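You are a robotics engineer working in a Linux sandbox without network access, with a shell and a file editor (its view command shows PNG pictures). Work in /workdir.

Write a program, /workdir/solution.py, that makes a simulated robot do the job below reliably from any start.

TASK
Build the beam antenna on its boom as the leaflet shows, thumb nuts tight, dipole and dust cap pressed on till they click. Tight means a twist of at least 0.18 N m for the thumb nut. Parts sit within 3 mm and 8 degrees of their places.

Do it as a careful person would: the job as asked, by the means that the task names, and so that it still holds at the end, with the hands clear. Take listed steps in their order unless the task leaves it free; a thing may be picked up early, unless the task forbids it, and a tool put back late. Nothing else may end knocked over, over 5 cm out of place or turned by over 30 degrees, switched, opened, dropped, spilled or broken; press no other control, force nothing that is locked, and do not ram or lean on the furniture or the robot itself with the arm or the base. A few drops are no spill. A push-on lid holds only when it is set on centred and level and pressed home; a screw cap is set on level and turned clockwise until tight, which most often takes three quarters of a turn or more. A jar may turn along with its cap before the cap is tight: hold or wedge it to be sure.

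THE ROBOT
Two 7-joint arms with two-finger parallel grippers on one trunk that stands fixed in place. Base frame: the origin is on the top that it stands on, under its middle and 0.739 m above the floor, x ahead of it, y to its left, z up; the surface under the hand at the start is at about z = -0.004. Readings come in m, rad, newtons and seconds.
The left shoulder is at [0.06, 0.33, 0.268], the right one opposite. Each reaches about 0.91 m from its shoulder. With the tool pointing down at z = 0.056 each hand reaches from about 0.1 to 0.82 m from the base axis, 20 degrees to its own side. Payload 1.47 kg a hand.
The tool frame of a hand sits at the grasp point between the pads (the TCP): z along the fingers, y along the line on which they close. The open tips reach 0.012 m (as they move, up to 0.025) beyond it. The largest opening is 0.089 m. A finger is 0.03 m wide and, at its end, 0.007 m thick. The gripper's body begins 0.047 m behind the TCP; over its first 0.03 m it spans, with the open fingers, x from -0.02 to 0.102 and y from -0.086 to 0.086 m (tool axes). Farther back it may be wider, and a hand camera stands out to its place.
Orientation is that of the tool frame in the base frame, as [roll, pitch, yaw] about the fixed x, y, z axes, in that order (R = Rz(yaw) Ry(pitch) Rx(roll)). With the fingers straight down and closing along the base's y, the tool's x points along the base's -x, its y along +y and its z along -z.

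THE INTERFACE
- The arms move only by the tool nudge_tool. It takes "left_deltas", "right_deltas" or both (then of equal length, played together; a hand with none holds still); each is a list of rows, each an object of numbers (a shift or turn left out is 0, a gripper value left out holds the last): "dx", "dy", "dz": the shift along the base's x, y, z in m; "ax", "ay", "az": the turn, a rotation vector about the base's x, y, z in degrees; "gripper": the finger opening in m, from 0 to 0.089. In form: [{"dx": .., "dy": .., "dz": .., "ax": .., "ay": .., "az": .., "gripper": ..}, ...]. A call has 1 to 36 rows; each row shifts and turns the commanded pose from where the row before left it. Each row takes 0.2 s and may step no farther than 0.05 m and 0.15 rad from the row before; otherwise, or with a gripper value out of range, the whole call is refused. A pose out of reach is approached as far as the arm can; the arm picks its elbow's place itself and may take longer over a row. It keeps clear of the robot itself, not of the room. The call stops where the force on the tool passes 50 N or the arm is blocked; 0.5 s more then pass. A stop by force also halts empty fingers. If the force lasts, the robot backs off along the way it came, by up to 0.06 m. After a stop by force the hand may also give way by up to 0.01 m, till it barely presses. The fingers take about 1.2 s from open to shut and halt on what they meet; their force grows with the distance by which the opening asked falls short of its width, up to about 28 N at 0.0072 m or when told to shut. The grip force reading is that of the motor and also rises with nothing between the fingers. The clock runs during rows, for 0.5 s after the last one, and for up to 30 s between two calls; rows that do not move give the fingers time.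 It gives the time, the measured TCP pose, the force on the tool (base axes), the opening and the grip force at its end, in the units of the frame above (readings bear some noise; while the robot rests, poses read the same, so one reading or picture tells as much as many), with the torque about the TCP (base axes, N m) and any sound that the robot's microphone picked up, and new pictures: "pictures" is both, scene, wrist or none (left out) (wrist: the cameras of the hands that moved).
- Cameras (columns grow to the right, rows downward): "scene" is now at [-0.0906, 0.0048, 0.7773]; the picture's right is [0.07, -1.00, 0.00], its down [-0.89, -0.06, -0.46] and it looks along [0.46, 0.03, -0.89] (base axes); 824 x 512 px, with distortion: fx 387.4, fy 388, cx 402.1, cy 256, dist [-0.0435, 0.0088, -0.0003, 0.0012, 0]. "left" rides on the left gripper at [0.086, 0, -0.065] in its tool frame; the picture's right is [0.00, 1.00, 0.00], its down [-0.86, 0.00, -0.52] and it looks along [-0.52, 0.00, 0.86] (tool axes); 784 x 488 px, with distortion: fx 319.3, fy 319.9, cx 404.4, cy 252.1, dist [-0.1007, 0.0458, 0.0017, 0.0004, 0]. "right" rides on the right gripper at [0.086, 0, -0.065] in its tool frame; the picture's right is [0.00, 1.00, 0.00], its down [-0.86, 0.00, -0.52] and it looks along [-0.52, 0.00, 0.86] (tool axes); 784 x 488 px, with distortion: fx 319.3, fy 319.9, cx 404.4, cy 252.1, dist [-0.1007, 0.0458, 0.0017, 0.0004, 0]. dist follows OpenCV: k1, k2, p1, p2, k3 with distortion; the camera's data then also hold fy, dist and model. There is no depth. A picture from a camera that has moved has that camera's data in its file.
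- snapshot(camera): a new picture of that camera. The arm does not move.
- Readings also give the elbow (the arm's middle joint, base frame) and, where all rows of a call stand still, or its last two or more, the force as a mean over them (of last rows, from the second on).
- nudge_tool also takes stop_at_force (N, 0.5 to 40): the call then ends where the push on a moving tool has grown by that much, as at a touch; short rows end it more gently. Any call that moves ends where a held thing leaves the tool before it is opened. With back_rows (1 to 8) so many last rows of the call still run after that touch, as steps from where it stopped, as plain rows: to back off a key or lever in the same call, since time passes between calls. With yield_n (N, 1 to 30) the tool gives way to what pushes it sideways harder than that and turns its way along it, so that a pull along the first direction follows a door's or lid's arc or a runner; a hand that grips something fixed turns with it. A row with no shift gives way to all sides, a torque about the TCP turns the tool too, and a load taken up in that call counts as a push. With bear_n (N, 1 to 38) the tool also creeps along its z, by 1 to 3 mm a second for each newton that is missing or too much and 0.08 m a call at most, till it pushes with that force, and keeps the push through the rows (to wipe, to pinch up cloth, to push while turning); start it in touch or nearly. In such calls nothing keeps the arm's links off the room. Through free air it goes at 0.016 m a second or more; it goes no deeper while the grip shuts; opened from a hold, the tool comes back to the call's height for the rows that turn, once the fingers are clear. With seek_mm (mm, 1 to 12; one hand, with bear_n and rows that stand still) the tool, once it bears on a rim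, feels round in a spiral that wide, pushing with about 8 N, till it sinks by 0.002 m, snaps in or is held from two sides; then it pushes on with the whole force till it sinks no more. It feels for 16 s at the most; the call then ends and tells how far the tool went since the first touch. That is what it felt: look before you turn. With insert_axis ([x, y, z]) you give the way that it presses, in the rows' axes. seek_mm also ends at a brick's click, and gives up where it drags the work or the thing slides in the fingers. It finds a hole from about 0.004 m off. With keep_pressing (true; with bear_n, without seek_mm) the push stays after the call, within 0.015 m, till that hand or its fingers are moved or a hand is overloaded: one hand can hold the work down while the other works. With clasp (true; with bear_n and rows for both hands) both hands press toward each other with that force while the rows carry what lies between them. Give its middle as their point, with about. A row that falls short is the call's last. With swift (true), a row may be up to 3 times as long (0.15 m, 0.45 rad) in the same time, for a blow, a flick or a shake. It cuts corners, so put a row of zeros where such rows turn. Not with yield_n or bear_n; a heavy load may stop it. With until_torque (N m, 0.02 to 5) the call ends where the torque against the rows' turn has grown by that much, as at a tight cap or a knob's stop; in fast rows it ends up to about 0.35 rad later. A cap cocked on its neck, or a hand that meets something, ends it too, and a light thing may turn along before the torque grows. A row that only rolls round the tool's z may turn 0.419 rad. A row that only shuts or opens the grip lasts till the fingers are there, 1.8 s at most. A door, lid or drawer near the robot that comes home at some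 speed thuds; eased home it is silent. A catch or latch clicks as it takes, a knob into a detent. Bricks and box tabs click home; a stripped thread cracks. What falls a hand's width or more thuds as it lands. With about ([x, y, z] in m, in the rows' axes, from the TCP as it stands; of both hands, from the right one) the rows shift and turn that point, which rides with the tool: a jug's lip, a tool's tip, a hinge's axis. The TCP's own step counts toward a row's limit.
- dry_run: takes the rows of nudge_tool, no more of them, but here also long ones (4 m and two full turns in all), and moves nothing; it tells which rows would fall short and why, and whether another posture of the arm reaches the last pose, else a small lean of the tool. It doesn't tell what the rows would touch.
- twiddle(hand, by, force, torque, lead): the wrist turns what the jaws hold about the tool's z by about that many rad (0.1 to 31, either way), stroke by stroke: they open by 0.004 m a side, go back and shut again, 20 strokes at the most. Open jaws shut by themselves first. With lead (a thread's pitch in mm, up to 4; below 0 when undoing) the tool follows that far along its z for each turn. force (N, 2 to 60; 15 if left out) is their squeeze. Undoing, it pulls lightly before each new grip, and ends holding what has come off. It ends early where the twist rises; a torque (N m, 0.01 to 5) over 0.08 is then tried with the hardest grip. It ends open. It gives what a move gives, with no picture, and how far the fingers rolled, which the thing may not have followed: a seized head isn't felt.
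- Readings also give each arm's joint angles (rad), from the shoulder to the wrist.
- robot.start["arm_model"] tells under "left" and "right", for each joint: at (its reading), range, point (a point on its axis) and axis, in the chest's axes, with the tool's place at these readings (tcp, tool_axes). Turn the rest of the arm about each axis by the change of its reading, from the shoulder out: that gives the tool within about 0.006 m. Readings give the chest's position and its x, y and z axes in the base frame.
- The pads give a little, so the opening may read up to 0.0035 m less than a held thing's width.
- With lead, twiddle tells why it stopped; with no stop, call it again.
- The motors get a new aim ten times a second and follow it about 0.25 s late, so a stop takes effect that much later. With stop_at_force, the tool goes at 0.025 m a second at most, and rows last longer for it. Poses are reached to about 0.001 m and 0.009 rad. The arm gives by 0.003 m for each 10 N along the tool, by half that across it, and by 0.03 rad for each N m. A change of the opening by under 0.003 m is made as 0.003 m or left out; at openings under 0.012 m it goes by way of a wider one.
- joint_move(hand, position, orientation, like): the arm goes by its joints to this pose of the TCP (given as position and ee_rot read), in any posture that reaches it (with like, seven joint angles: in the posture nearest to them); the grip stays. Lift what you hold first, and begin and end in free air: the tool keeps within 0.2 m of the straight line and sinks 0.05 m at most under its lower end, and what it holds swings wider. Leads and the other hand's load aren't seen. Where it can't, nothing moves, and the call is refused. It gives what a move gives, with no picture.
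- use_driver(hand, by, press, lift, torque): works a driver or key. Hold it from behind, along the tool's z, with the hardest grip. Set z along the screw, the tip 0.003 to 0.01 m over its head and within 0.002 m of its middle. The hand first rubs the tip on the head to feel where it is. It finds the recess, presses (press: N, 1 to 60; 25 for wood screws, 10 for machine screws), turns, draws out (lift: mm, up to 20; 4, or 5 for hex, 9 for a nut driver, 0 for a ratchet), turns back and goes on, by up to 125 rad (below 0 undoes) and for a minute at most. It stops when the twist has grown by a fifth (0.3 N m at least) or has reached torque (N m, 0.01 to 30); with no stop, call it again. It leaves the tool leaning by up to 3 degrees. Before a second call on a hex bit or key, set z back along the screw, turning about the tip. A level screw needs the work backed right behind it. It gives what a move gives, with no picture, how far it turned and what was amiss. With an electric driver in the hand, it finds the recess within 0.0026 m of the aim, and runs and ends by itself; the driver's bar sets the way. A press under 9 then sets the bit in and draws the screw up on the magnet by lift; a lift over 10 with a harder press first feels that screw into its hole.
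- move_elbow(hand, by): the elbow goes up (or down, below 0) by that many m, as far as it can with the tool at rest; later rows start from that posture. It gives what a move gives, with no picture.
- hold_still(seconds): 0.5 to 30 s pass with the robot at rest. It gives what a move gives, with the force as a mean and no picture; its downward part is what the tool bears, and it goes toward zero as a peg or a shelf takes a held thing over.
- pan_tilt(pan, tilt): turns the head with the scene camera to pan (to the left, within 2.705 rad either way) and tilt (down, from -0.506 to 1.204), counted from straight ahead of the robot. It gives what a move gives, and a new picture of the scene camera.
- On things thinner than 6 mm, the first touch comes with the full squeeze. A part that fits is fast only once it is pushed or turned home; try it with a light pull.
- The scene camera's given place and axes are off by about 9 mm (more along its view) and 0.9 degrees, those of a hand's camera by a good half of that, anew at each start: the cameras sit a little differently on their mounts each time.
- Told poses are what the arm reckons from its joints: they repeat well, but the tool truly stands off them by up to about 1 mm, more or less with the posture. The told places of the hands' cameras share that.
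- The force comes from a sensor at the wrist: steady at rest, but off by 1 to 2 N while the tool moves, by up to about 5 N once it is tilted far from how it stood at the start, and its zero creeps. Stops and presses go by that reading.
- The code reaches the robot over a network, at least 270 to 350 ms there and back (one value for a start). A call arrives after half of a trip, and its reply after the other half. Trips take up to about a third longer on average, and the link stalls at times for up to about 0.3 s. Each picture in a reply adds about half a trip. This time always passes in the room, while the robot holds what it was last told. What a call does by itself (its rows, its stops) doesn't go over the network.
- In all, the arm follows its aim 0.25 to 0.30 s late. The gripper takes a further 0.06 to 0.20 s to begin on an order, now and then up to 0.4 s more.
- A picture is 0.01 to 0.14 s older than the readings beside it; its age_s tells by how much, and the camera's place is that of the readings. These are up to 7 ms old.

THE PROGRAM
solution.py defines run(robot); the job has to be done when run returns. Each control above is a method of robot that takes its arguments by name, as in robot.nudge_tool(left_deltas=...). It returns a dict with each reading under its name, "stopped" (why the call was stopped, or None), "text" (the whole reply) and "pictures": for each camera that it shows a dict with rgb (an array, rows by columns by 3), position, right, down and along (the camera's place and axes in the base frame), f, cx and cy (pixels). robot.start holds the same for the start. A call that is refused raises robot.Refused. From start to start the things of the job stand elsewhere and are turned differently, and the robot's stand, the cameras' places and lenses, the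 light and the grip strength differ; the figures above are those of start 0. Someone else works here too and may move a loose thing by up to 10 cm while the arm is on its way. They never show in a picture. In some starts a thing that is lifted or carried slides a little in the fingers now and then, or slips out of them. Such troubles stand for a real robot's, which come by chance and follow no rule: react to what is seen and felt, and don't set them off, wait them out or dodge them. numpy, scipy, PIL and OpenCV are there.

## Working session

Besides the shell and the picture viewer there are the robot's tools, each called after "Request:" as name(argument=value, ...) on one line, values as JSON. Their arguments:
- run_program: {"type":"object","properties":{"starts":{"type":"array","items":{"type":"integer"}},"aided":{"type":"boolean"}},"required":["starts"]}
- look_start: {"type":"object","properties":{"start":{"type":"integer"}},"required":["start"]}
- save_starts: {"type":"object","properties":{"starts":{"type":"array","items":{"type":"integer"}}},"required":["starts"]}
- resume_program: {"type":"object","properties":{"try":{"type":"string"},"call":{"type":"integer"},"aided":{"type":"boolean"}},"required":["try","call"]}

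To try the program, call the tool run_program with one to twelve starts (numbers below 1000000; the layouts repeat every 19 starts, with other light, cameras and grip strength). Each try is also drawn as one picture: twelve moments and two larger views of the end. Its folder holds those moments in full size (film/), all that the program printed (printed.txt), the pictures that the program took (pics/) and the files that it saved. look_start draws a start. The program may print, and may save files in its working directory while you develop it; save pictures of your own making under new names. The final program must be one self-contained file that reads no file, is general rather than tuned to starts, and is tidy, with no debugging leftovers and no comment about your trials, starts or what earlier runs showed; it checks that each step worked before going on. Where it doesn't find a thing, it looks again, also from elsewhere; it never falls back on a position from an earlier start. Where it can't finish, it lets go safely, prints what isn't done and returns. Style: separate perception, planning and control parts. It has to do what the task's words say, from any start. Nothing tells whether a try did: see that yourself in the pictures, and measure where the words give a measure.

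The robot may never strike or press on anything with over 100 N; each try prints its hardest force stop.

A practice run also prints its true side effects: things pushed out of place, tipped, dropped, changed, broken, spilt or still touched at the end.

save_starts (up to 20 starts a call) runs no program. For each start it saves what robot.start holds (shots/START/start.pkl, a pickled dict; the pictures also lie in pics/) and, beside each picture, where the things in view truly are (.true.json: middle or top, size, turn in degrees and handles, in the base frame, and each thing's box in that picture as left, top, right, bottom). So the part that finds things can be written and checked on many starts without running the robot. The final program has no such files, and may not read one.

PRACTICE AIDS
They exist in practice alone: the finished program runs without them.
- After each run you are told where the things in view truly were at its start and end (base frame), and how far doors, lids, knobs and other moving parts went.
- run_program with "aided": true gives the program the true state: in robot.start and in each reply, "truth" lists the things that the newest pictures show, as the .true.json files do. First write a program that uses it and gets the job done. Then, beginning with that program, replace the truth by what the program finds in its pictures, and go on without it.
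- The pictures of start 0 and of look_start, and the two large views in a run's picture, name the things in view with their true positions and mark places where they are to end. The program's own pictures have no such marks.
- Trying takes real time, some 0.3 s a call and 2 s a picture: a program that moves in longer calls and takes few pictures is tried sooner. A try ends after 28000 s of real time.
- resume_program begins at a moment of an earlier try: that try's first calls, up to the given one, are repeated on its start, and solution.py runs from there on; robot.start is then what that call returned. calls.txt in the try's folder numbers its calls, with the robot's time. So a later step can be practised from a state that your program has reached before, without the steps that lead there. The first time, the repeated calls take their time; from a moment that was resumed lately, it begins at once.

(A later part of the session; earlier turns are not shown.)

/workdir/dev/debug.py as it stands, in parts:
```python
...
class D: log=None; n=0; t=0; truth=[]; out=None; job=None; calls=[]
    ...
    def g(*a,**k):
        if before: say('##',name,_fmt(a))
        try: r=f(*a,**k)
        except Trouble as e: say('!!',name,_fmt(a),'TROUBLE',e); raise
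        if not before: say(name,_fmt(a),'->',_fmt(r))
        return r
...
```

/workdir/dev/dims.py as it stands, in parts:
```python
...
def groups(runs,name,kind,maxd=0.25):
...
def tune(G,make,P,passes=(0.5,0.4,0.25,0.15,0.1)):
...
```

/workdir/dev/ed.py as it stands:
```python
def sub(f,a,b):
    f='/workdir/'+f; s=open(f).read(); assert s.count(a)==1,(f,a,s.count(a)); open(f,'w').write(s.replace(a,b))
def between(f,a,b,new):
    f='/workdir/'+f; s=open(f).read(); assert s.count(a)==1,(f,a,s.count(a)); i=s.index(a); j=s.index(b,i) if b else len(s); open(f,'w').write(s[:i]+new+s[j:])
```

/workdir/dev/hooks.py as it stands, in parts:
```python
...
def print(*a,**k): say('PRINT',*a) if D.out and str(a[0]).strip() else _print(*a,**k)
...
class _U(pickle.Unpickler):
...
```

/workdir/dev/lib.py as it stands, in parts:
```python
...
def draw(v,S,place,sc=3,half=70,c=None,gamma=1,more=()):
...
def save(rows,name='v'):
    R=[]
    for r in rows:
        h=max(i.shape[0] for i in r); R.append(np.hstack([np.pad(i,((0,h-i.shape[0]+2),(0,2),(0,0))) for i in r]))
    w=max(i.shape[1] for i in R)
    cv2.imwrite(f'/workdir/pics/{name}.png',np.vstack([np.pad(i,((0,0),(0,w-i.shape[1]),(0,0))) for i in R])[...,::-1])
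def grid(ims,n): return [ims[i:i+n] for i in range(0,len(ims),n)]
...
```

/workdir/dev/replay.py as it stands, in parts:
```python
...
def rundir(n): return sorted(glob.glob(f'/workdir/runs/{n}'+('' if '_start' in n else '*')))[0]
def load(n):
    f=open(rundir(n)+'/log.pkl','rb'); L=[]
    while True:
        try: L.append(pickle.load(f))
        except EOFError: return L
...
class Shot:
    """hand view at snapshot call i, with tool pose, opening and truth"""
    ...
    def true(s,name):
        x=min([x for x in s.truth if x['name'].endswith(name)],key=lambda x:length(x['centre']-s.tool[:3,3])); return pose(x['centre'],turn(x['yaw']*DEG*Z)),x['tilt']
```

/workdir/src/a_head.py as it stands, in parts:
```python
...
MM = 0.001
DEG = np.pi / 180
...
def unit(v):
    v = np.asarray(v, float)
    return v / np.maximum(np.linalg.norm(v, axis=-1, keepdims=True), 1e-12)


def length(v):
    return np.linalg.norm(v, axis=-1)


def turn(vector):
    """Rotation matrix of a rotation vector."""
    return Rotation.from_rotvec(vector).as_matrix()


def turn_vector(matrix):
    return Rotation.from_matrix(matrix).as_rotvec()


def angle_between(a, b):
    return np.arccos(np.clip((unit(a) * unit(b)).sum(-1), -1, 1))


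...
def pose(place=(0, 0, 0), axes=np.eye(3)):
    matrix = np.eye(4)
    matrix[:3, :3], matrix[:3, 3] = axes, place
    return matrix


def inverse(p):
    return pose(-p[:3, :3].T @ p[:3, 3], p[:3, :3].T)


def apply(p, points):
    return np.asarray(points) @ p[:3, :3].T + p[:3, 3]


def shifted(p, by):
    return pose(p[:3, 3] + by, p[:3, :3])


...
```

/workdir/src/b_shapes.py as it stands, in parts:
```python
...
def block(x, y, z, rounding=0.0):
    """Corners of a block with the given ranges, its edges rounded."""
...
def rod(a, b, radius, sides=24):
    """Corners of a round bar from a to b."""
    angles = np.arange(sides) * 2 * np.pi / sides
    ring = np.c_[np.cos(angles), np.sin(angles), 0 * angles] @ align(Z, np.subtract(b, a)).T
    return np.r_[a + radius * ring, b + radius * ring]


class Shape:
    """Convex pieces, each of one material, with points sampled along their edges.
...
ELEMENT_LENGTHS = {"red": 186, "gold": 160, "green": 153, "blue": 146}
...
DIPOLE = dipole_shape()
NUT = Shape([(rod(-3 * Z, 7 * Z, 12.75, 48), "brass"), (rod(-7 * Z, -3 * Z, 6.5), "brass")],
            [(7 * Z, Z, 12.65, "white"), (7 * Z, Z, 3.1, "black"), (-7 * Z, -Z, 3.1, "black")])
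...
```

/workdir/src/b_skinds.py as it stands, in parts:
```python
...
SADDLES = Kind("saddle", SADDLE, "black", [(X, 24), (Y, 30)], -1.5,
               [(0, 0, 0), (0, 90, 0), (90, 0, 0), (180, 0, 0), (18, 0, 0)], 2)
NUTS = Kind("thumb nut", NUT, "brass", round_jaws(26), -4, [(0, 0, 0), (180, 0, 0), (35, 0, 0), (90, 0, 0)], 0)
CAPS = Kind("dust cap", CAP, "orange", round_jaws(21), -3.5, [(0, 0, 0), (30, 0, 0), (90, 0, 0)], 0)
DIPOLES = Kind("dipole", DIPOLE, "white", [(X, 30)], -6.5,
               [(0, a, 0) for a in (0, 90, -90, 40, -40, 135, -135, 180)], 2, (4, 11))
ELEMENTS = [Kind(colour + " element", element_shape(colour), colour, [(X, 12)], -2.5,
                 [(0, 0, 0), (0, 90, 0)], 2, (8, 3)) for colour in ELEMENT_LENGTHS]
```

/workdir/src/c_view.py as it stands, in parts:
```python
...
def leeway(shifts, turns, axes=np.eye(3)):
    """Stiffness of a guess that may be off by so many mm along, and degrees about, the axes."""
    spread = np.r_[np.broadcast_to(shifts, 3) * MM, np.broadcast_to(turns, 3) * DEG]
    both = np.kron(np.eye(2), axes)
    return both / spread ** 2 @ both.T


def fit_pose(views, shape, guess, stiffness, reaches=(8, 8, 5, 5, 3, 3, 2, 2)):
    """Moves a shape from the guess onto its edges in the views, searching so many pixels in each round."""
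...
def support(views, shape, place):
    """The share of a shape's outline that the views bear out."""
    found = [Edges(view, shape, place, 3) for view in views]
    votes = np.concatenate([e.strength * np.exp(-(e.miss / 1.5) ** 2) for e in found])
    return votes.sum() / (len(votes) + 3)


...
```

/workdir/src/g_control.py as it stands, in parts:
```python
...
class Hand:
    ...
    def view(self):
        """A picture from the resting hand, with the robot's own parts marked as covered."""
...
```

```bash
cd /workdir && nproc; cat dev/dims.py; cat src/b_shapes.py
```

```text
2
from replay import *
def groups(runs,name,kind,maxd=0.25):
    G={}
    for n in runs:
        L=load(n)
        for i,l in enumerate(L):
            if l[0]=='snapshot' and not isinstance(l[2],str) and 'scene' not in l[2]['pictures']:
                eye=np.array(list(l[2]['pictures'].values())[0]['position'])
                T=[x for x in l[2].get('truth',[]) if x['name'].endswith(name) and length(x['centre']-eye)<maxd and x['tilt']<2 and x['centre'][2]<0.04]
                if T:
                    s=Shot(n,i,L)
                    for x in T:
                        if s.view.shows(s.view.project(np.array(x['centre']))): G.setdefault((n,s.side,tuple(x['centre']),x['yaw']),[]).append(s.view)
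    return [[v,pose(k[2],turn(k[3]*DEG*Z))] for k,v in G.items() if len(v)>=3]
def score(G,S):
    v=np.concatenate([(lambda e:e.strength*np.exp(-(e.miss/0.9)**2))(Edges(w,S,p,3)) for V,p in G for w in V]); return v.mean()
def tune(G,make,P,passes=(0.5,0.4,0.25,0.15,0.1)):
    T=[p for _,p in G]
    for st in passes:
        S=make(**P)
        for g,t in zip(G,T): g[1]=fit_pose(g[0],S,t,leeway(0.3,(0.01,0.01,1)),(3,2,2))
        best=score(G,S)
        for k in P:
            for d in (st,-st):
                n=0
                while n<4:
                    Q=dict(P); Q[k]=round(P[k]+d,2)
                    try: sc=score(G,make(**Q))
                    except Exception: break
                    if sc<=best+2e-4: break
                    P.update(Q); best=sc; n+=1
                if n: break
        print('%.3f'%best,P,'dz',np.mean([(g[1][2,3]-t[2,3])*1000 for g,t in zip(G,T)]).round(2))
def saddle(hx,hy,b,t,li,lk,lbi,lbo,lo,lz,ri,rk,rti,rto,ro,rz,r):
    pieces=[(block((-hx,hx),(-hy,hy),(b,t)),'black')]
    for side in (1,-1):
        leg=[(li,-2),(li,lk),(lbi,lz),(lbo,lz),(hy-.1,lo),(hy-.1,-2)]
        rib=[(ri,6),(ri,rk),(rti,rz),(rto,rz),(hx-.05,ro),(hx-.05,6)]
        pieces+=[(prism(np.array(leg)*(side,1),0,(-hx+.15,hx-.15)),'black'),(prism(np.array(rib)*(side,1),1,(-hy+.1,hy-.1)),'black')]
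    return Shape(pieces,[(t*Z,Z,r,'black'),(b*Z,-Z,r,'black')])
if __name__=='__main__':
    G=groups(['010_start11','010_start13','011'],'saddle',SADDLES); print([len(g[0]) for g in G])
    tune(G,saddle,dict(hx=11.85,hy=14.8,b=-2.6,t=6.8,li=10.5,lk=-8,lbi=12,lbo=13.5,lo=-8,lz=-10.4,ri=6.3,rk=8.6,rti=8,rto=10.6,ro=8.6,rz=10.7,r=3.4))


# ======================================================================
# Shapes: what the things look like (measures in mm)
# ======================================================================

# Weights of red, green and blue that are higher on a material than around it.
TINTS = {
    "black": (-0.33, -0.34, -0.33),
    "white": (0.33, 0.34, 0.33),
    "brass": (0.6, 0.5, -0.95),
    "orange": (0.9, -0.5, -0.4),
    "red": (0.8, -1.1, 0.3),
    "gold": (0.3, 0.7, -1.0),
    "green": (-1.0, 1.1, -0.1),
    "blue": (-0.9, -0.1, 1.0),
}


def block(x, y, z, rounding=0.0):
    """Corners of a block with the given ranges, its edges rounded."""
    corners = np.array(list(itertools.product(x, y, z)), float)
    if not rounding:
        return corners
    out = np.sign(corners - corners.mean(0))
    cuts = 0.586 * rounding * (1 - np.eye(3))
    return (corners[:, None] - out[:, None] * cuts).reshape(-1, 3)


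def rod(a, b, radius, sides=24):
    """Corners of a round bar from a to b."""
    angles = np.arange(sides) * 2 * np.pi / sides
    ring = np.c_[np.cos(angles), np.sin(angles), 0 * angles] @ align(Z, np.subtract(b, a)).T
    return np.r_[a + radius * ring, b + radius * ring]


class Shape:
    """Convex pieces, each of one material, with points sampled along their edges.

    A piece without a material hides others but gives no edges. A disc is
    (middle, outward axis, radius, material): a hole or a bright round face.
    With top_only, just the face that is turned up to the light gives edges.
    """

    def __init__(self, pieces, discs=(), spacing=1.5, top_only=False):
        self.top_only = top_only
        self.pieces = [np.asarray(corners, float) * MM for corners, _ in pieces]
        self.materials = [material for _, material in pieces]
        self.corners = np.concatenate(self.pieces)
        self.radius = length(self.corners).max()
        hulls = [ConvexHull(p) for p in self.pieces]
        planes = [np.unique(h.equations.round(7), axis=0) for h in hulls]
        self.planes = np.concatenate(planes)
        self.first_plane = np.cumsum([0] + [len(p) for p in planes[:-1]])
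        rows = []
        for hull, material in zip(hulls, self.materials):
            if material:
                rows += self._edge_rows(hull, TINTS[material], spacing * MM)
        rows = np.array(rows)
        outside = rows[:, :3] + 0.2 * MM * unit(rows[:, 6:9] + rows[:, 9:12])
        rows = list(rows[self.distance(outside) > 0])
        for middle, axis, radius, material in discs:
            count = round(2 * np.pi * radius / min(spacing, 1.5))
            for spoke in rod(np.zeros(3), axis, 1.0, count)[:count]:
                rows.append(np.r_[(middle + radius * spoke) * MM, np.cross(axis, spoke),
                                  axis, spoke, TINTS[material], 1])
        rows = np.array(rows)
        self.points, self.along, self.face_a, self.face_b, self.tint = np.split(rows[:, :15], 5, 1)
        self.on_disc = rows[:, 15] > 0
        tints = np.array([TINTS.get(m, (0, 0, 0)) for m in self.materials])
        self.alike = (self.tint[:, None] == tints).all(2)

    @staticmethod
    def _edge_rows(hull, tint, spacing):
        rows = []
        for i, neighbours in enumerate(hull.neighbors):
            for k, j in enumerate(neighbours):
                face_a, face_b = hull.equations[[i, j], :3]
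                if j > i and face_a @ face_b < 0.9999:
                    a, b = hull.points[np.delete(hull.simplices[i], k)]
                    count = round(length(b - a) / spacing)
                    rows += [np.r_[a + (b - a) * (n + 0.5) / count, unit(b - a), face_a, face_b, tint, 0]
                             for n in range(count)]
        return rows

    def distance(self, points):
        """About how far points lie outside the shape."""
        heights = points @ self.planes[:, :3].T + self.planes[:, 3]
        return np.maximum.reduceat(heights, self.first_plane, 1).min(1)

    def crossings(self, eye, points):
        """Where the lines from eye (0) through points (1) enter each piece; inf for a miss."""
        height = self.planes[:, :3] @ eye + self.planes[:, 3]
        slope = (points - eye) @ self.planes[:, :3].T
        at = -height / np.where(np.abs(slope) < 1e-12, 1e-12, slope)
        enter = np.maximum.reduceat(np.where(slope < 0, at, 0), self.first_plane, 1)
        leave = np.minimum.reduceat(np.where(slope < 0, np.inf, at), self.first_plane, 1)
        return np.where(enter < leave, enter, np.inf)

    def outline(self, place, eye):
        """Numbers of the edge points on the outline seen from eye, and their outward directions."""
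        if self.top_only:
            up_a, up_b = self.face_a @ place[2, :3] > 0.707, self.face_b @ place[2, :3] > 0.707
            index = np.flatnonzero(up_a | (up_b & ~self.on_disc))
            return index, np.where(up_a[:, None], self.face_b, self.face_a)[index]
        eye = apply(inverse(place), eye)
        sight = unit(eye - self.points)
        facing_a, facing_b = (self.face_a * sight).sum(1), (self.face_b * sight).sum(1)
        index = np.flatnonzero(np.where(self.on_disc, facing_a > 0.3, facing_a * facing_b < 0))
        out = unit(np.cross(self.along[index], sight[index]))
        disc = self.on_disc[index]
        away = self.face_b[index] + ~disc[:, None] * self.face_a[index]
        out *= np.sign((out * away).sum(1))[:, None]
        beside = self.points[index] + 0.5 * MM * np.where(disc[:, None], self.face_a[index], out)
        at = self.crossings(eye, beside)
        hidden = (at < 1).any(1)
        blends = (np.isfinite(at) & self.alike[index]).any(1) & ~disc
        return index[~hidden & ~blends], out[~hidden & ~blends]


def tip_reach(opening):
    """How far the finger tips stand beyond the TCP; they swing out on their links as they shut."""
    return np.sqrt(0.055 ** 2 - (opening / 2 - 0.009) ** 2) - 0.0297


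def prism(profile, axis, ends):
    """Corners of a flat profile drawn out along an axis."""
    return np.array([np.insert(p, axis, end) for p in np.array(profile, float) for end in ends])


def finger_plate(half_width, faces, root, tip, rounding):
    arc = np.linspace(0, np.pi / 2, 4)
    profile = [(side * (half_width - rounding + rounding * np.cos(a)), tip - rounding + rounding * np.sin(a))
               for side in (1, -1) for a in arc]
    return prism(profile + [(half_width, root), (-half_width, root)], 1, faces)


def finger_pieces(opening):
    """Both fingers in the tool's axes."""
    half, tip = opening / MM / 2, tip_reach(opening) / MM
    pieces = []
    for side in (1, -1):
        def faces(a, b):
            return side * (half + a), side * (half + b)
        pieces += [(finger_plate(14.8, faces(0, 3), tip - 42, tip - 1.6, 3.2), "black"),
                   (finger_plate(15.1, faces(2.2, 7.45), tip - 44, tip, 3.2), "black"),
                   (finger_plate(8, faces(6, 13.7), tip - 44, tip - 7.6, 7), "black"),
                   (block((-12, 17), faces(-1, 22), (tip - 60, tip - 38)), None),
                   (block((-12, 12), faces(-1, 42), (tip - 80, tip - 50)), None)]
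    return pieces


STUD_PLACES = (-163, -8, 77, 162)
STUD_TOP = 96
BOOM_TOP = 70
SOCKET_PLACE = -88
SOCKET_TOP = 84.3
ELEMENT_LENGTHS = {"red": 186, "gold": 160, "green": 153, "blue": 146}


def boom_shape():
    """x runs from the red end to the black end; the origin is under the middle, on the bench."""
    return Shape([(block((-186.4, 186.2), (-9.85, 9.85), (BOOM_TOP - 0.3, BOOM_TOP)), "white"),
                  (block((-186.4, 186.2), (-9.3, 9.3), (50, BOOM_TOP - 0.3)), None),
                  (block((-193.7, -186.4), (-10.5, 10.5), (49.5, 70.5)), "red"),
                  (block((186.2, 193.1), (-10.5, 10.5), (49.5, 70.5)), "black"),
                  (block((SOCKET_PLACE - 14.6, SOCKET_PLACE + 14.8), (-19.6, 19.6), (BOOM_TOP, SOCKET_TOP), 1), "black"),
                  (block((-112.5, 107), (-59.6, 59.6), (0, 14.9), 2), "black"),
                  (rod((-3, 0, 15), (-3, 0, 50), 12, 12), None)]
                 + [(rod((x, 0, BOOM_TOP), (x, 0, STUD_TOP - 0.4), 2.8, 12), "white") for x in STUD_PLACES],
                 spacing=2.5)


def saddle_shape():
    """Two legs that straddle the boom, and above them a groove along y."""
    pieces = [(block((-11.85, 11.85), (-14.8, 14.8), (-2.8, 6.5)), "black")]
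    for side in (1, -1):
        leg = [(10.5, -2), (10.5, -8), (12, -9.7), (13.8, -9.7), (14.7, -8.3), (14.7, -2)]
        rib = [(6.3, 6), (6.3, 8.9), (8.2, 10.3), (10.8, 10.3), (11.8, 9), (11.8, 6)]
        pieces += [(prism(np.array(leg) * (side, 1), 0, (-11.7, 11.7)), "black"),
                   (prism(np.array(rib) * (side, 1), 1, (-14.7, 14.7)), "black")]
    return Shape(pieces, [(6.5 * Z, Z, 3.5, "black"), (-2.8 * Z, -Z, 3.5, "black")])


def dipole_shape():
    """A box with the plug below, the connector above and the loop along y."""
    pieces = [(block((-14.6, 14.6), (-19.85, 19.85), (-10.3, 9.5), 3), "white"),
              (block((-5.9, 5.9), (-9.9, 9.9), (-19.3, -9), 1), "brass"),
              (rod(9 * Z, 18.8 * Z, 6.9), "white")]
    for side in (1, -1):
        bend = [(10.5 * np.cos(a), side * (73 + 10.5 * np.sin(a)), -0.5) for a in np.linspace(0, np.pi, 5)]
        path = np.array([(10.5, side * 19, -0.5)] + bend + [(-10.5, side * 19, -0.5)])
        pieces += [(rod(a, b, 2, 8), "white") for a, b in zip(path, path[1:])]
    return Shape(pieces, spacing=2.5)


def element_shape(colour):
    half = ELEMENT_LENGTHS[colour] / 2
    return Shape([(block((-5.95, 5.95), (0.1 - half, half - 0.1), (-3.95, 3.95)), colour)],
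                 [(3.95 * side * Z, side * Z, 3.4, "black") for side in (1, -1)], spacing=2, top_only=True)


BOOM = boom_shape()
SADDLE = saddle_shape()
DIPOLE = dipole_shape()
NUT = Shape([(rod(-3 * Z, 7 * Z, 12.75, 48), "brass"), (rod(-7 * Z, -3 * Z, 6.5), "brass")],
            [(7 * Z, Z, 12.65, "white"), (7 * Z, Z, 3.1, "black"), (-7 * Z, -Z, 3.1, "black")])
CAP = Shape([(rod(-7.3 * Z, 7.3 * Z, 10.2, 48), "orange")])
LEAFLET = Shape([(prism([(-96, 2), (-95, 1), (43, 264), (44, 263)], 0, (-210, 210)), "white")], spacing=8)
BOARD = Shape([(block((-95, 95), (-100, 100), (7.5, 8)), "white")], spacing=6)
```

```bash
cd /workdir && cat >> dev/replay.py <<'E'
def recs(n):
    f=open(rundir(n)+'/rec.pkl','rb'); R=[]
    while True:
        try: R.append(lib._U(f).load())
        except EOFError: return R
def tpose(x): return pose(x['centre'],turn(x['yaw']*DEG*Z)@turn((np.pi if x['tilt']>170 else 0)*X))
E
cat > /tmp/a.py <<'E'
import sys; sys.path.insert(0,'/workdir/dev')
from replay import *
ims=[]
n='017_start11'; L=load(n)
for r in recs(n):
    if r[2] is NUTS and r[0] in (434,525,589,692):
        s=Shot(n,r[0],L); ims+=[draw(s.view,None,s.tool@r[3],3,50),draw(s.view,NUT,s.tool@r[3],3,50)]
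for i in (680,684,688):
    while L[i][0]!='snapshot': i-=1
    s=Shot(n,i,L); p,_=s.true('nut'); p=p@pose(axes=turn(np.pi*X)); ims+=[draw(s.view,None,p,3,50),draw(s.view,NUT,p,3,50)]
save(grid(ims[:12],4))
E
python /tmp/a.py
```

```text
(no output)
```

View /workdir/pics/v.png

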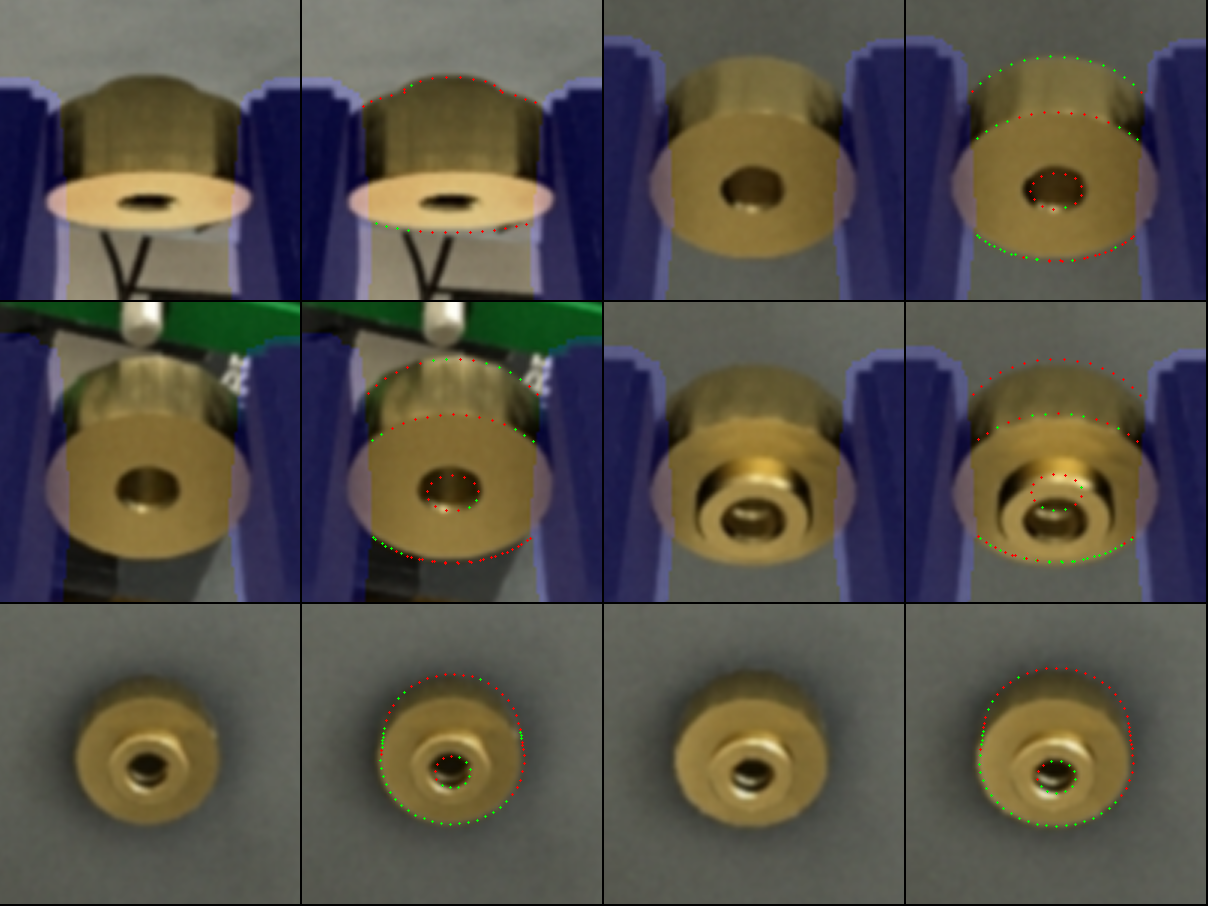

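```bash
cd /workdir && cat > /tmp/a.py <<'E'
import sys; sys.path.insert(0,'/workdir/dev')
from dims import *
R=['017_start11','017_start9','017_start12','017_start16']
G=groups(R,'nut',NUTS,0.21)
n='017_start11'; L=load(n); V=[]
for i in range(672,689):
    if L[i][0]=='snapshot': s=Shot(n,i,L); V.append(s.view)
p,_=s.true('nut'); G+=[[V,p@pose(axes=turn(np.pi*X))] for _ in range(3)]
print([len(g[0]) for g in G])
def nut(r,t,b,hr,hb,dr,h,h2):
    return Shape([(rod(b*Z,t*Z,r,48),"brass"),(rod(hb*Z,b*Z,hr),"brass")],[(t*Z,Z,dr,"white"),(b*Z,-Z,dr,"white"),(t*Z,Z,h,"black"),(hb*Z,-Z,h2,"black")])
tune(G,nut,dict(r=12.75,t=7,b=-2.2,hr=6.5,hb=-7,dr=12.65,h=3.4,h2=3.4))
E
time python /tmp/a.py
```

```text
[7, 9, 6, 9, 6, 12, 9, 4, 5, 7, 7, 10, 4, 9, 5, 5, 5, 4, 4, 4]
0.628 {'r': 12.75, 't': 7, 'b': -2.2, 'hr': 6.5, 'hb': -5.5, 'dr': 12.65, 'h': 3.4, 'h2': 3.4} dz 0.07
0.629 {'r': 12.75, 't': 7, 'b': -2.2, 'hr': 6.5, 'hb': -5.5, 'dr': 12.65, 'h': 3.4, 'h2': 3.4} dz 0.07
0.634 {'r': 12.75, 't': 7, 'b': -2.2, 'hr': 6.5, 'hb': -5.5, 'dr': 12.4, 'h': 3.4, 'h2': 3.4} dz 0.07
0.667 {'r': 12.6, 't': 7.15, 'b': -2.5, 'hr': 6.5, 'hb': -5.5, 'dr': 12.55, 'h': 3.4, 'h2': 3.4} dz 0.15
0.674 {'r': 12.6, 't': 7.15, 'b': -2.5, 'hr': 6.5, 'hb': -5.5, 'dr': 12.55, 'h': 3.4, 'h2': 3.4} dz 0.05
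real	0m13.413s
user	0m12.675s
sys	0m0.532s
```

```bash
cd /workdir && cat > dev/inhand.py <<'E'
from replay import *
def cases(runs):
    C=[]
    for n in runs:
        L=load(n); last=None; 
        for r in recs(n):
            if r[1]!='inspect': continue
            first=last is None or not np.allclose(last,r[3]); last=r[4]
            if first: base=r[3]
            s=Shot(n,r[0],L); s.kind=r[2]; s.prior=base; s.first=first; s.id=f'{n[4:]}:{r[0]}'
            if not any(x['name'].endswith(s.kind.name) for x in s.truth): continue
            t,s.tilt=s.true(s.kind.name); s.terr=(apply(inverse(s.tool),t[:3,3])-base[:3,3])/MM
            s.sight=unit(base[:3,3]-apply(inverse(s.tool),s.view.eye)); s.masked=s.view.blocked.copy()
            if s.tilt<100: C.append(s)
    return C
def free(s,S,guess=None):
    h=s.prior if guess is None else guess; axes=h[:3,:3].T
    p=fit_pose([s.view],S,s.tool@h,leeway((3,0.4,3),(0.1,3,0.1),axes),(4,3,3,2,2,2)); d=(apply(inverse(s.tool),p[:3,3])-s.prior[:3,3])/MM
    return np.array([d@s.sight,d@np.cross(s.sight,Y),d[1],turn_vector((inverse(s.tool)@p)[:3,:3]@h[:3,:3].T)[1]/DEG,support([s.view],S,p)]),p
E
cat > /tmp/a.py <<'E'
import sys; sys.path.insert(0,'/workdir/dev')
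from inhand import *
R=['017_start11','017_start9','017_start12','017_start16']
C=cases(R)
def nut(r,t,b,hr,hb,dr,h,h2):
    return Shape([(rod(b*Z,t*Z,r,48),"brass"),(rod(hb*Z,b*Z,hr),"brass")],[(t*Z,Z,dr,"white"),(b*Z,-Z,dr,"white"),(t*Z,Z,h,"black"),(hb*Z,-Z,h2,"black")])
S=nut(12.7,7.1,-2.5,6.5,-6.8,12.6,3.4,3.4)
for s in C:
    if s.kind is NUTS:
        a=free(s,S)[0]; s.view.blocked[:]=0; b=free(s,S)[0]
        print(s.id,'lean %.0f'%(angle_between(s.prior[:3,2],-Z)/DEG),'true',np.round([s.terr@s.sight,s.terr@np.cross(s.sight,Y)],1),a.round(1)[:4],'%.2f'%a[4],b.round(1)[:4],'%.2f'%b[4])
E
time python /tmp/a.py
```

```text
start11:434 lean 30 true [ 0.2 -0.7] [ 1.2 -0.4 -0.1  0.6] 0.49 [ 3.2 -0.3 -0.3 -0. ] 0.49
start11:440 lean 30 true [ 0.1 -0.1] [ 2.  -0.4  0.1 -0.7] 0.55 [ 2.6 -0.4 -0.1 -0.6] 0.47
start11:525 lean 0 true [-0.3 -0. ] [ 0.7 -0.4 -0.1 -0.2] 0.73 [ 1.6 -0.3 -0.2 -0.6] 0.70
start11:531 lean 0 true [-0.  -0.8] [ 0.3 -0.3 -0.1  0.6] 0.54 [ 2.1 -0.2 -0.1 -0.3] 0.59
start11:583 lean 0 true [-0.5 -0.5] [ 0.2  0.1 -0.3  0.2] 0.82 [ 1.2  0.1 -0.3 -0.3] 0.77
start11:589 lean 0 true [ 0.2 -0.5] [ 0.8 -0.5 -0.3 -1.1] 0.67 [ 2.1 -0.4 -0.3 -1.8] 0.66
start9:430 lean 0 true [-0.7 -0.3] [0.4 0.1 0.  0.5] 0.83 [ 1.4  0.2  0.  -0. ] 0.76
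start9:434 lean 0 true [-0.3 -0.6] [ 0.6  0.  -0.1  0.6] 0.70 [ 2.1  0.1 -0.2 -0. ] 0.69
start9:494 lean 0 true [ 0.5 -0.6] [1.6 0.1 0.  0. ] 0.82 [ 2.   0.2 -0.  -0.1] 0.79
start9:499 lean 0 true [ 0.3 -0.4] [ 0.8 -0.3  0.3  0.7] 0.81 [ 1.8 -0.2  0.3  0.2] 0.78
start9:553 lean 0 true [-0.1 -0.2] [ 1.6  0.3 -0.2 -1.8] 0.74 [ 1.8  0.4 -0.2 -1.6] 0.70
start9:560 lean 0 true [-0.3 -0.5] [ 0.7  0.2 -0.  -1.2] 0.66 [ 1.5  0.3 -0.  -1.3] 0.66
start9:650 lean 15 true [ 0.2 -0.2] [0.4 0.2 0.1 0.3] 0.80 [ 1.7  0.2  0.2 -0.2] 0.75
start9:657 lean 15 true [ 0.6 -0.1] [ 2.1  0.  -0.3 -0. ] 0.74 [ 2.4  0.1 -0.3 -0.2] 0.72
start12:440 lean 30 true [0.3 0.4] [ 1.9 -0.7 -0.1 -0.2] 0.71 [ 2.6 -0.7 -0.1 -0.5] 0.57
start12:445 lean 30 true [0.8 0.5] [ 1.4 -0.3 -0.   0.2] 0.65 [ 2.5 -0.3 -0.1 -0.5] 0.52
start12:519 lean 0 true [-1.1 -0.5] [ 0.6 -0.3 -0.   0.1] 0.65 [ 1.4 -0.2  0.  -0.3] 0.65
start12:526 lean 0 true [-0.6 -0.4] [-0.3 -0.3  0.1  0.6] 0.73 [ 1.4 -0.2  0.2 -0.2] 0.70
start12:584 lean 0 true [0.2 0.9] [-0.2  0.3 -0.2  0.5] 0.68 [ 0.6  0.4 -0.2  0.1] 0.62
start12:590 lean 0 true [0.1 0.9] [0.4 0.4 0.  0.5] 0.72 [ 2.1  0.5  0.1 -0.4] 0.72
start12:641 lean 0 true [1.  0.2] [ 2.3 -0.3 -0.2  0.5] 0.82 [ 3.2 -0.2 -0.2  0.1] 0.80
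start12:646 lean 0 true [1.9 0.5] [ 1.6 -0.2 -0.2  0.8] 0.82 [ 2.8 -0.1 -0.2  0.2] 0.80
start16:487 lean 15 true [0.5 0.4] [ 0.5  0.3 -0.1  0.3] 0.73 [ 1.6  0.4 -0.2 -0.1] 0.70
start16:494 lean 15 true [ 0.  -0.3] [ 0.7  0.2 -0.1  0. ] 0.66 [ 1.4  0.3 -0.3 -0.2] 0.65
start16:576 lean 0 true [0.2 0. ] [0.6 0.2 0.2 0.1] 0.78 [ 1.9  0.3  0.1 -0.6] 0.75
start16:581 lean 0 true [-0.1  0.3] [0.2 0.3 0.2 0.3] 0.70 [ 1.5  0.4  0.1 -0.4] 0.69
start16:632 lean 0 true [-0.2 -0.7] [ 1.4  0.   0.1 -0.5] 0.54 [ 2.8  0.2  0.  -1.3] 0.58
start16:639 lean 0 true [ 0.2 -0.5] [ 0.5  0.1  0.2 -0.2] 0.69 [ 2.6  0.3  0.2 -1.4] 0.68
real	0m3.687s
user	0m3.117s
sys	0m0.519s
```

```bash
cd /workdir && cat > /tmp/a.py <<'E'
import sys; sys.path.insert(0,'/workdir/dev')
from inhand import *
R=['017_start11','017_start9','017_start12','017_start16']
C=cases(R)
def nut(r,t,b,hr,hb,dr,h,h2):
    return Shape([(rod(b*Z,t*Z,r,48),"brass"),(rod(hb*Z,b*Z,hr),"brass")],[(t*Z,Z,dr,"white"),(b*Z,-Z,dr,"white"),(t*Z,Z,h,"black"),(hb*Z,-Z,h2,"black")])
NUTS.shape=nut(12.5,7.1,-2.5,6.5,-6.8,12.45,3.4,3.4)
for K in [NUTS,CAPS,SADDLES,DIPOLES]+ELEMENTS:
    A=[];B=[];T=[]
    for s in C:
        if s.kind is K and length(s.terr)<1.8:
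            A.append(free(s,K.shape)[0]); s.view.blocked[:]=0; B.append(free(s,K.shape)[0]); T.append([s.terr@s.sight,s.terr@np.cross(s.sight,Y)])
    print(K.name,len(A),'true',np.mean(T,0),'\n  masked',np.mean(A,0),np.std(A,0),'\n  open  ',np.mean(B,0),np.std(B,0))
ims=[]
for s in C:
    if s.kind is DIPOLES: ims.append(draw(s.view,DIPOLE,s.tool@s.prior,1.7,(120,150)))
    if s.id=='start16:264': ims.append(draw(s.view,s.kind.shape,s.tool@s.prior,1.7,(120,150))); print(s.terr)
save(grid(ims,3))
E
time python /tmp/a.py
```

```text
thumb nut 27 true [ 0.04 -0.15] 
  masked [-0.05 -0.06 -0.03 -0.17  0.71] [0.92 0.28 0.16 0.65 0.09] 
  open   [ 0.59  0.   -0.06 -0.43  0.68] [0.79 0.27 0.18 0.53 0.08]
dust cap 25 true [-0.35  0.21] 
  masked [2.18 0.04 0.01 0.64 0.87] [0.49 0.26 0.15 0.32 0.02] 
  open   [2.26 0.04 0.01 0.53 0.53] [0.5  0.26 0.16 0.4  0.05]
saddle 30 true [-0.11  0.3 ] 
  masked [-0.87 -0.13 -0.01  0.22  0.81] [0.46 0.25 0.18 0.89 0.07] 
  open   [-0.76 -0.13 -0.01  0.13  0.69] [0.41 0.25 0.17 0.84 0.07]
dipole 5 true [ 0.1  -0.28] 
  masked [ 0.36 -0.33 -0.13 -0.24  0.49] [0.21 0.59 0.18 0.38 0.2 ] 
  open   [-0.19 -0.3  -0.15  0.21  0.48] [0.75 0.51 0.09 0.51 0.15]
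red element 8 true [-1.    0.45] 
  masked [-0.26  0.41 -0.01 -0.16  0.87] [0.29 0.47 0.23 0.23 0.02] 
  open   [ 0.48  0.22 -0.   -0.11  0.76] [0.91 0.68 0.17 0.63 0.02]
gold element 8 true [-0.82  0.59] 
  masked [-0.54  0.44  0.07 -0.06  0.85] [0.26 0.44 0.25 0.09 0.03] 
  open   [-0.23  0.26  0.08 -0.19  0.73] [0.35 0.48 0.2  0.12 0.02]
green element 6 true [-1.09  0.75] 
  masked [-0.55  0.42 -0.04 -0.08  0.84] [0.6  0.39 0.35 0.13 0.04] 
  open   [ 0.15 -0.14 -0.    0.06  0.71] [0.51 0.49 0.22 0.89 0.02]
blue element 8 true [-0.7   0.48] 
  masked [-0.37  0.13  0.04 -0.09  0.85] [0.51 0.36 0.2  0.09 0.03] 
  open   [ 0.22 -0.13  0.05 -0.41  0.72] [0.82 0.47 0.15 0.27 0.03]
[-0.01  0.61 -1.14]
real	0m3.904s
user	0m3.498s
sys	0m0.404s
```

View /workdir/pics/v.png

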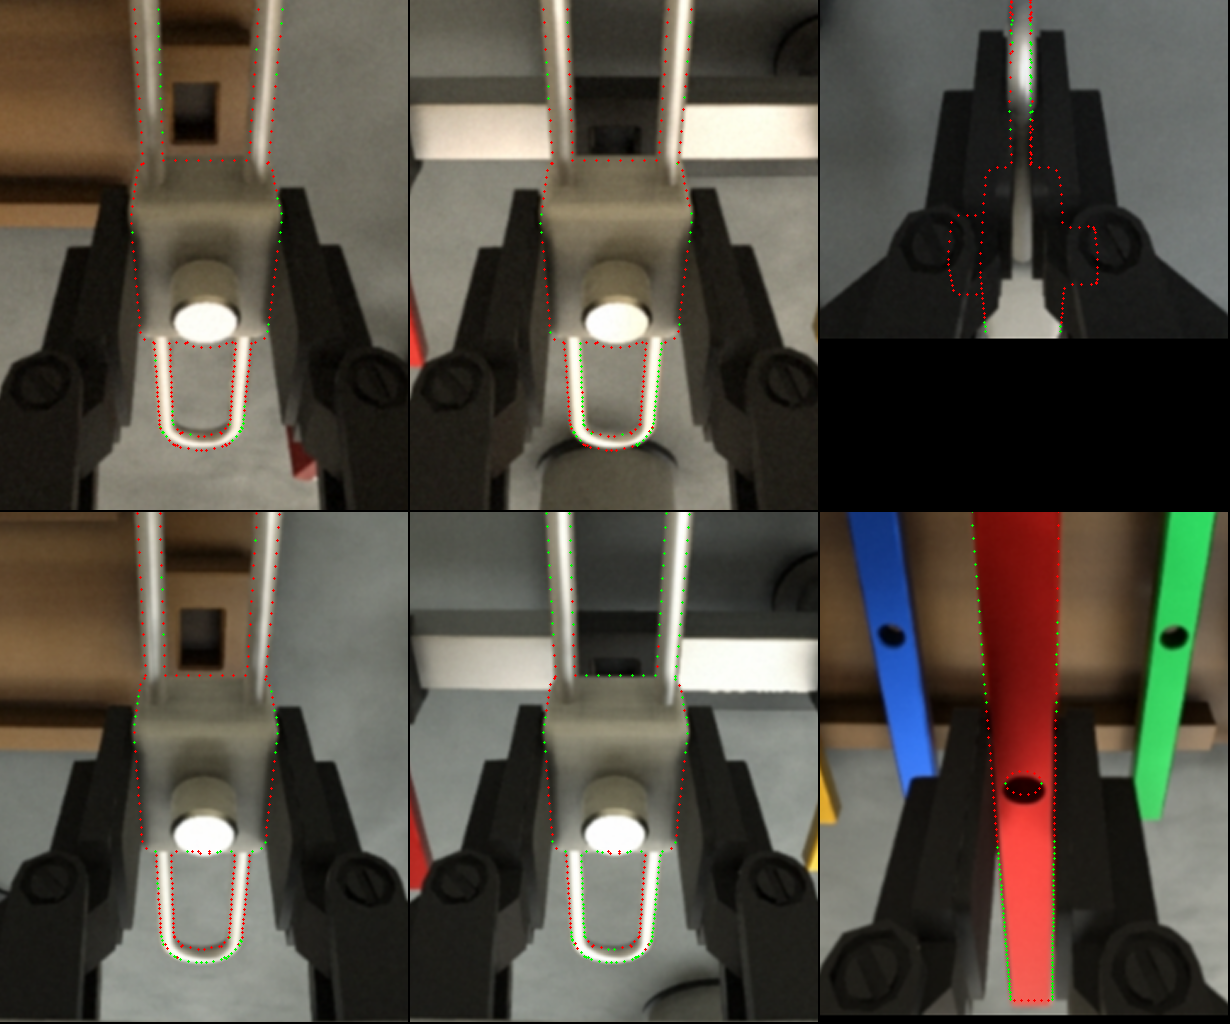

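```bash
cd /workdir && python - <<'E'
import sys; sys.path.insert(0,'dev')
from ed import *
sub('src/b_shapes.py','count = round(2 * np.pi * radius / min(spacing, 1.5))','count = round(2 * np.pi * abs(radius) / 1.2)')
sub('src/b_shapes.py','''    (middle, outward axis, radius, material): a hole or a bright round face.
''','''    (middle, outward axis, radius, material): a round patch of that material,
    or, with a negative radius, a hole in it.
''')
E
cat > /tmp/a.py <<'E'
import sys; sys.path.insert(0,'/workdir/dev')
from inhand import *
from dims import groups,tune,saddle
R=['017_start11','017_start9','017_start12','017_start16']
C=cases(R)
def held(K):
    G=[]
    for s in C:
        if s.kind is K and length(s.terr)<1.8 and abs(s.prior[1,2])<.5:
            if K not in (SADDLES,CAPS) and K not in ELEMENTS: s.view.blocked[:]=0
            G.append([[s.view],s.tool@shifted(s.prior,s.terr*[0,0,0.8]*MM)])
    return G
def dipole(hx,hy,b,t,ro,r,lw,lz,le,cr,ct,dr):
    pieces=[(block((-hx,hx),(-hy,hy),(b,t),ro),"white"),(block((-5.9,5.9),(-9.9,9.9),(-19.3,-9),1),"brass"),(rod(9*Z,ct*Z,cr),None)]
    for side in (1,-1):
        bend=[(lw*np.cos(a),side*(le+lw*np.sin(a)),lz) for a in np.linspace(0,np.pi,5)]
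        path=np.array([(lw,side*19,lz)]+bend+[(-lw,side*19,lz)])
        pieces+=[(rod(a,b,r,8),"white") for a,b in zip(path,path[1:])]
    return Shape(pieces,[(ct*Z,Z,dr,'white')],spacing=2.5)
w=sys.argv[1]
if w=='a':
    G=groups(R,'dipole',DIPOLES,0.26)+held(DIPOLES); print([len(g[0]) for g in G])
    tune(G,dipole,dict(hx=14.6,hy=19.85,b=-10.3,t=9.5,ro=3,r=1.8,lw=10.5,lz=-.2,le=73,cr=6.9,ct=19,dr=6),(0.4,0.25,0.15))
else:
    G=groups(R,'cap',CAPS,0.21)[:10]+held(CAPS)[::2]; print([len(g[0]) for g in G])
    tune(G,lambda r,t,b:Shape([(rod(b*Z,t*Z,r,48),'orange')]),dict(r=10.2,t=7.3,b=-7.3),(0.3,.15,.1,.05))
    for K in ELEMENTS:
        G=groups(R,K.name,K,0.24)[:4]+held(K); c=K.colour; print(c,[len(g[0]) for g in G])
        tune(G,lambda hx,hy,t,h:Shape([(block((-hx,hx),(-hy,hy),(-t,t)),c)],[(t*s*Z,s*Z,-h,c) for s in (1,-1)],spacing=2,top_only=True),dict(hx=5.95,hy=ELEMENT_LENGTHS[c]/2,t=3.95,h=4),(0.4,.2,.1))
E
time (python /tmp/a.py a > /tmp/o1 & python /tmp/a.py b; wait; cat /tmp/o1)
```

```text
[7, 5, 4, 4, 4, 4, 4, 4, 4, 4, 1, 1, 1, 1, 1, 1, 1, 1, 1, 1, 1, 1, 1]
0.773 {'r': 10.2, 't': 7.0, 'b': -7.0} dz -0.21
0.788 {'r': 10.2, 't': 7.0, 'b': -7.0} dz -0.16
0.810 {'r': 10.3, 't': 6.8, 'b': -6.8} dz -0.16
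0.814 {'r': 10.35, 't': 6.75, 'b': -6.8} dz -0.13
red [4, 4, 4, 1, 1, 1, 1, 1, 1, 1, 1]
0.733 {'hx': 5.95, 'hy': 93.0, 't': 3.95, 'h': 3.6} dz -0.18
0.776 {'hx': 5.75, 'hy': 93.0, 't': 3.95, 'h': 3.6} dz -0.19
0.794 {'hx': 5.75, 'hy': 93.0, 't': 3.95, 'h': 3.7} dz -0.01
gold [9, 9, 9, 6, 1, 1, 1, 1, 1, 1, 1, 1]
0.777 {'hx': 5.95, 'hy': 80.0, 't': 3.95, 'h': 3.6} dz -0.26
0.780 {'hx': 5.95, 'hy': 80.0, 't': 3.95, 'h': 3.4} dz -0.26
0.784 {'hx': 5.95, 'hy': 80.0, 't': 3.85, 'h': 3.4} dz -0.3
green [12, 12, 11, 9, 1, 1, 1, 1, 1, 1]
0.663 {'hx': 5.55, 'hy': 76.5, 't': 4.35, 'h': 3.6} dz -0.24
0.708 {'hx': 5.55, 'hy': 76.3, 't': 4.35, 'h': 3.6} dz -0.32
0.725 {'hx': 5.65, 'hy': 76.2, 't': 4.25, 'h': 3.5} dz -0.26
blue [18, 18, 19, 13, 1, 1, 1, 1, 1, 1, 1, 1]
0.757 {'hx': 5.95, 'hy': 73.0, 't': 3.95, 'h': 3.6} dz -0.29
0.764 {'hx': 5.95, 'hy': 73.0, 't': 3.95, 'h': 3.4} dz -0.28
0.773 {'hx': 5.85, 'hy': 73.0, 't': 3.95, 'h': 3.4} dz -0.28
[22, 4, 21, 16, 1, 1, 1, 1]
0.512 {'hx': 15.0, 'hy': 19.85, 'b': -10.7, 't': 9.1, 'ro': 3, 'r': 1.8, 'lw': 10.5, 'lz': -0.2, 'le': 72.6, 'cr': 6.9, 'ct': 19, 'dr': 6} dz 0.12
0.524 {'hx': 15.0, 'hy': 19.85, 'b': -10.7, 't': 9.1, 'ro': 3, 'r': 1.8, 'lw': 10.5, 'lz': -0.2, 'le': 72.35, 'cr': 6.9, 'ct': 19, 'dr': 6} dz 0.18
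0.529 {'hx': 14.85, 'hy': 20.0, 'b': -10.7, 't': 8.95, 'ro': 2.85, 'r': 1.8, 'lw': 10.5, 'lz': -0.2, 'le': 72.35, 'cr': 6.9, 'ct': 19.15, 'dr': 6} dz 0.24
real	0m15.197s
user	0m27.149s
sys	0m2.088s
```

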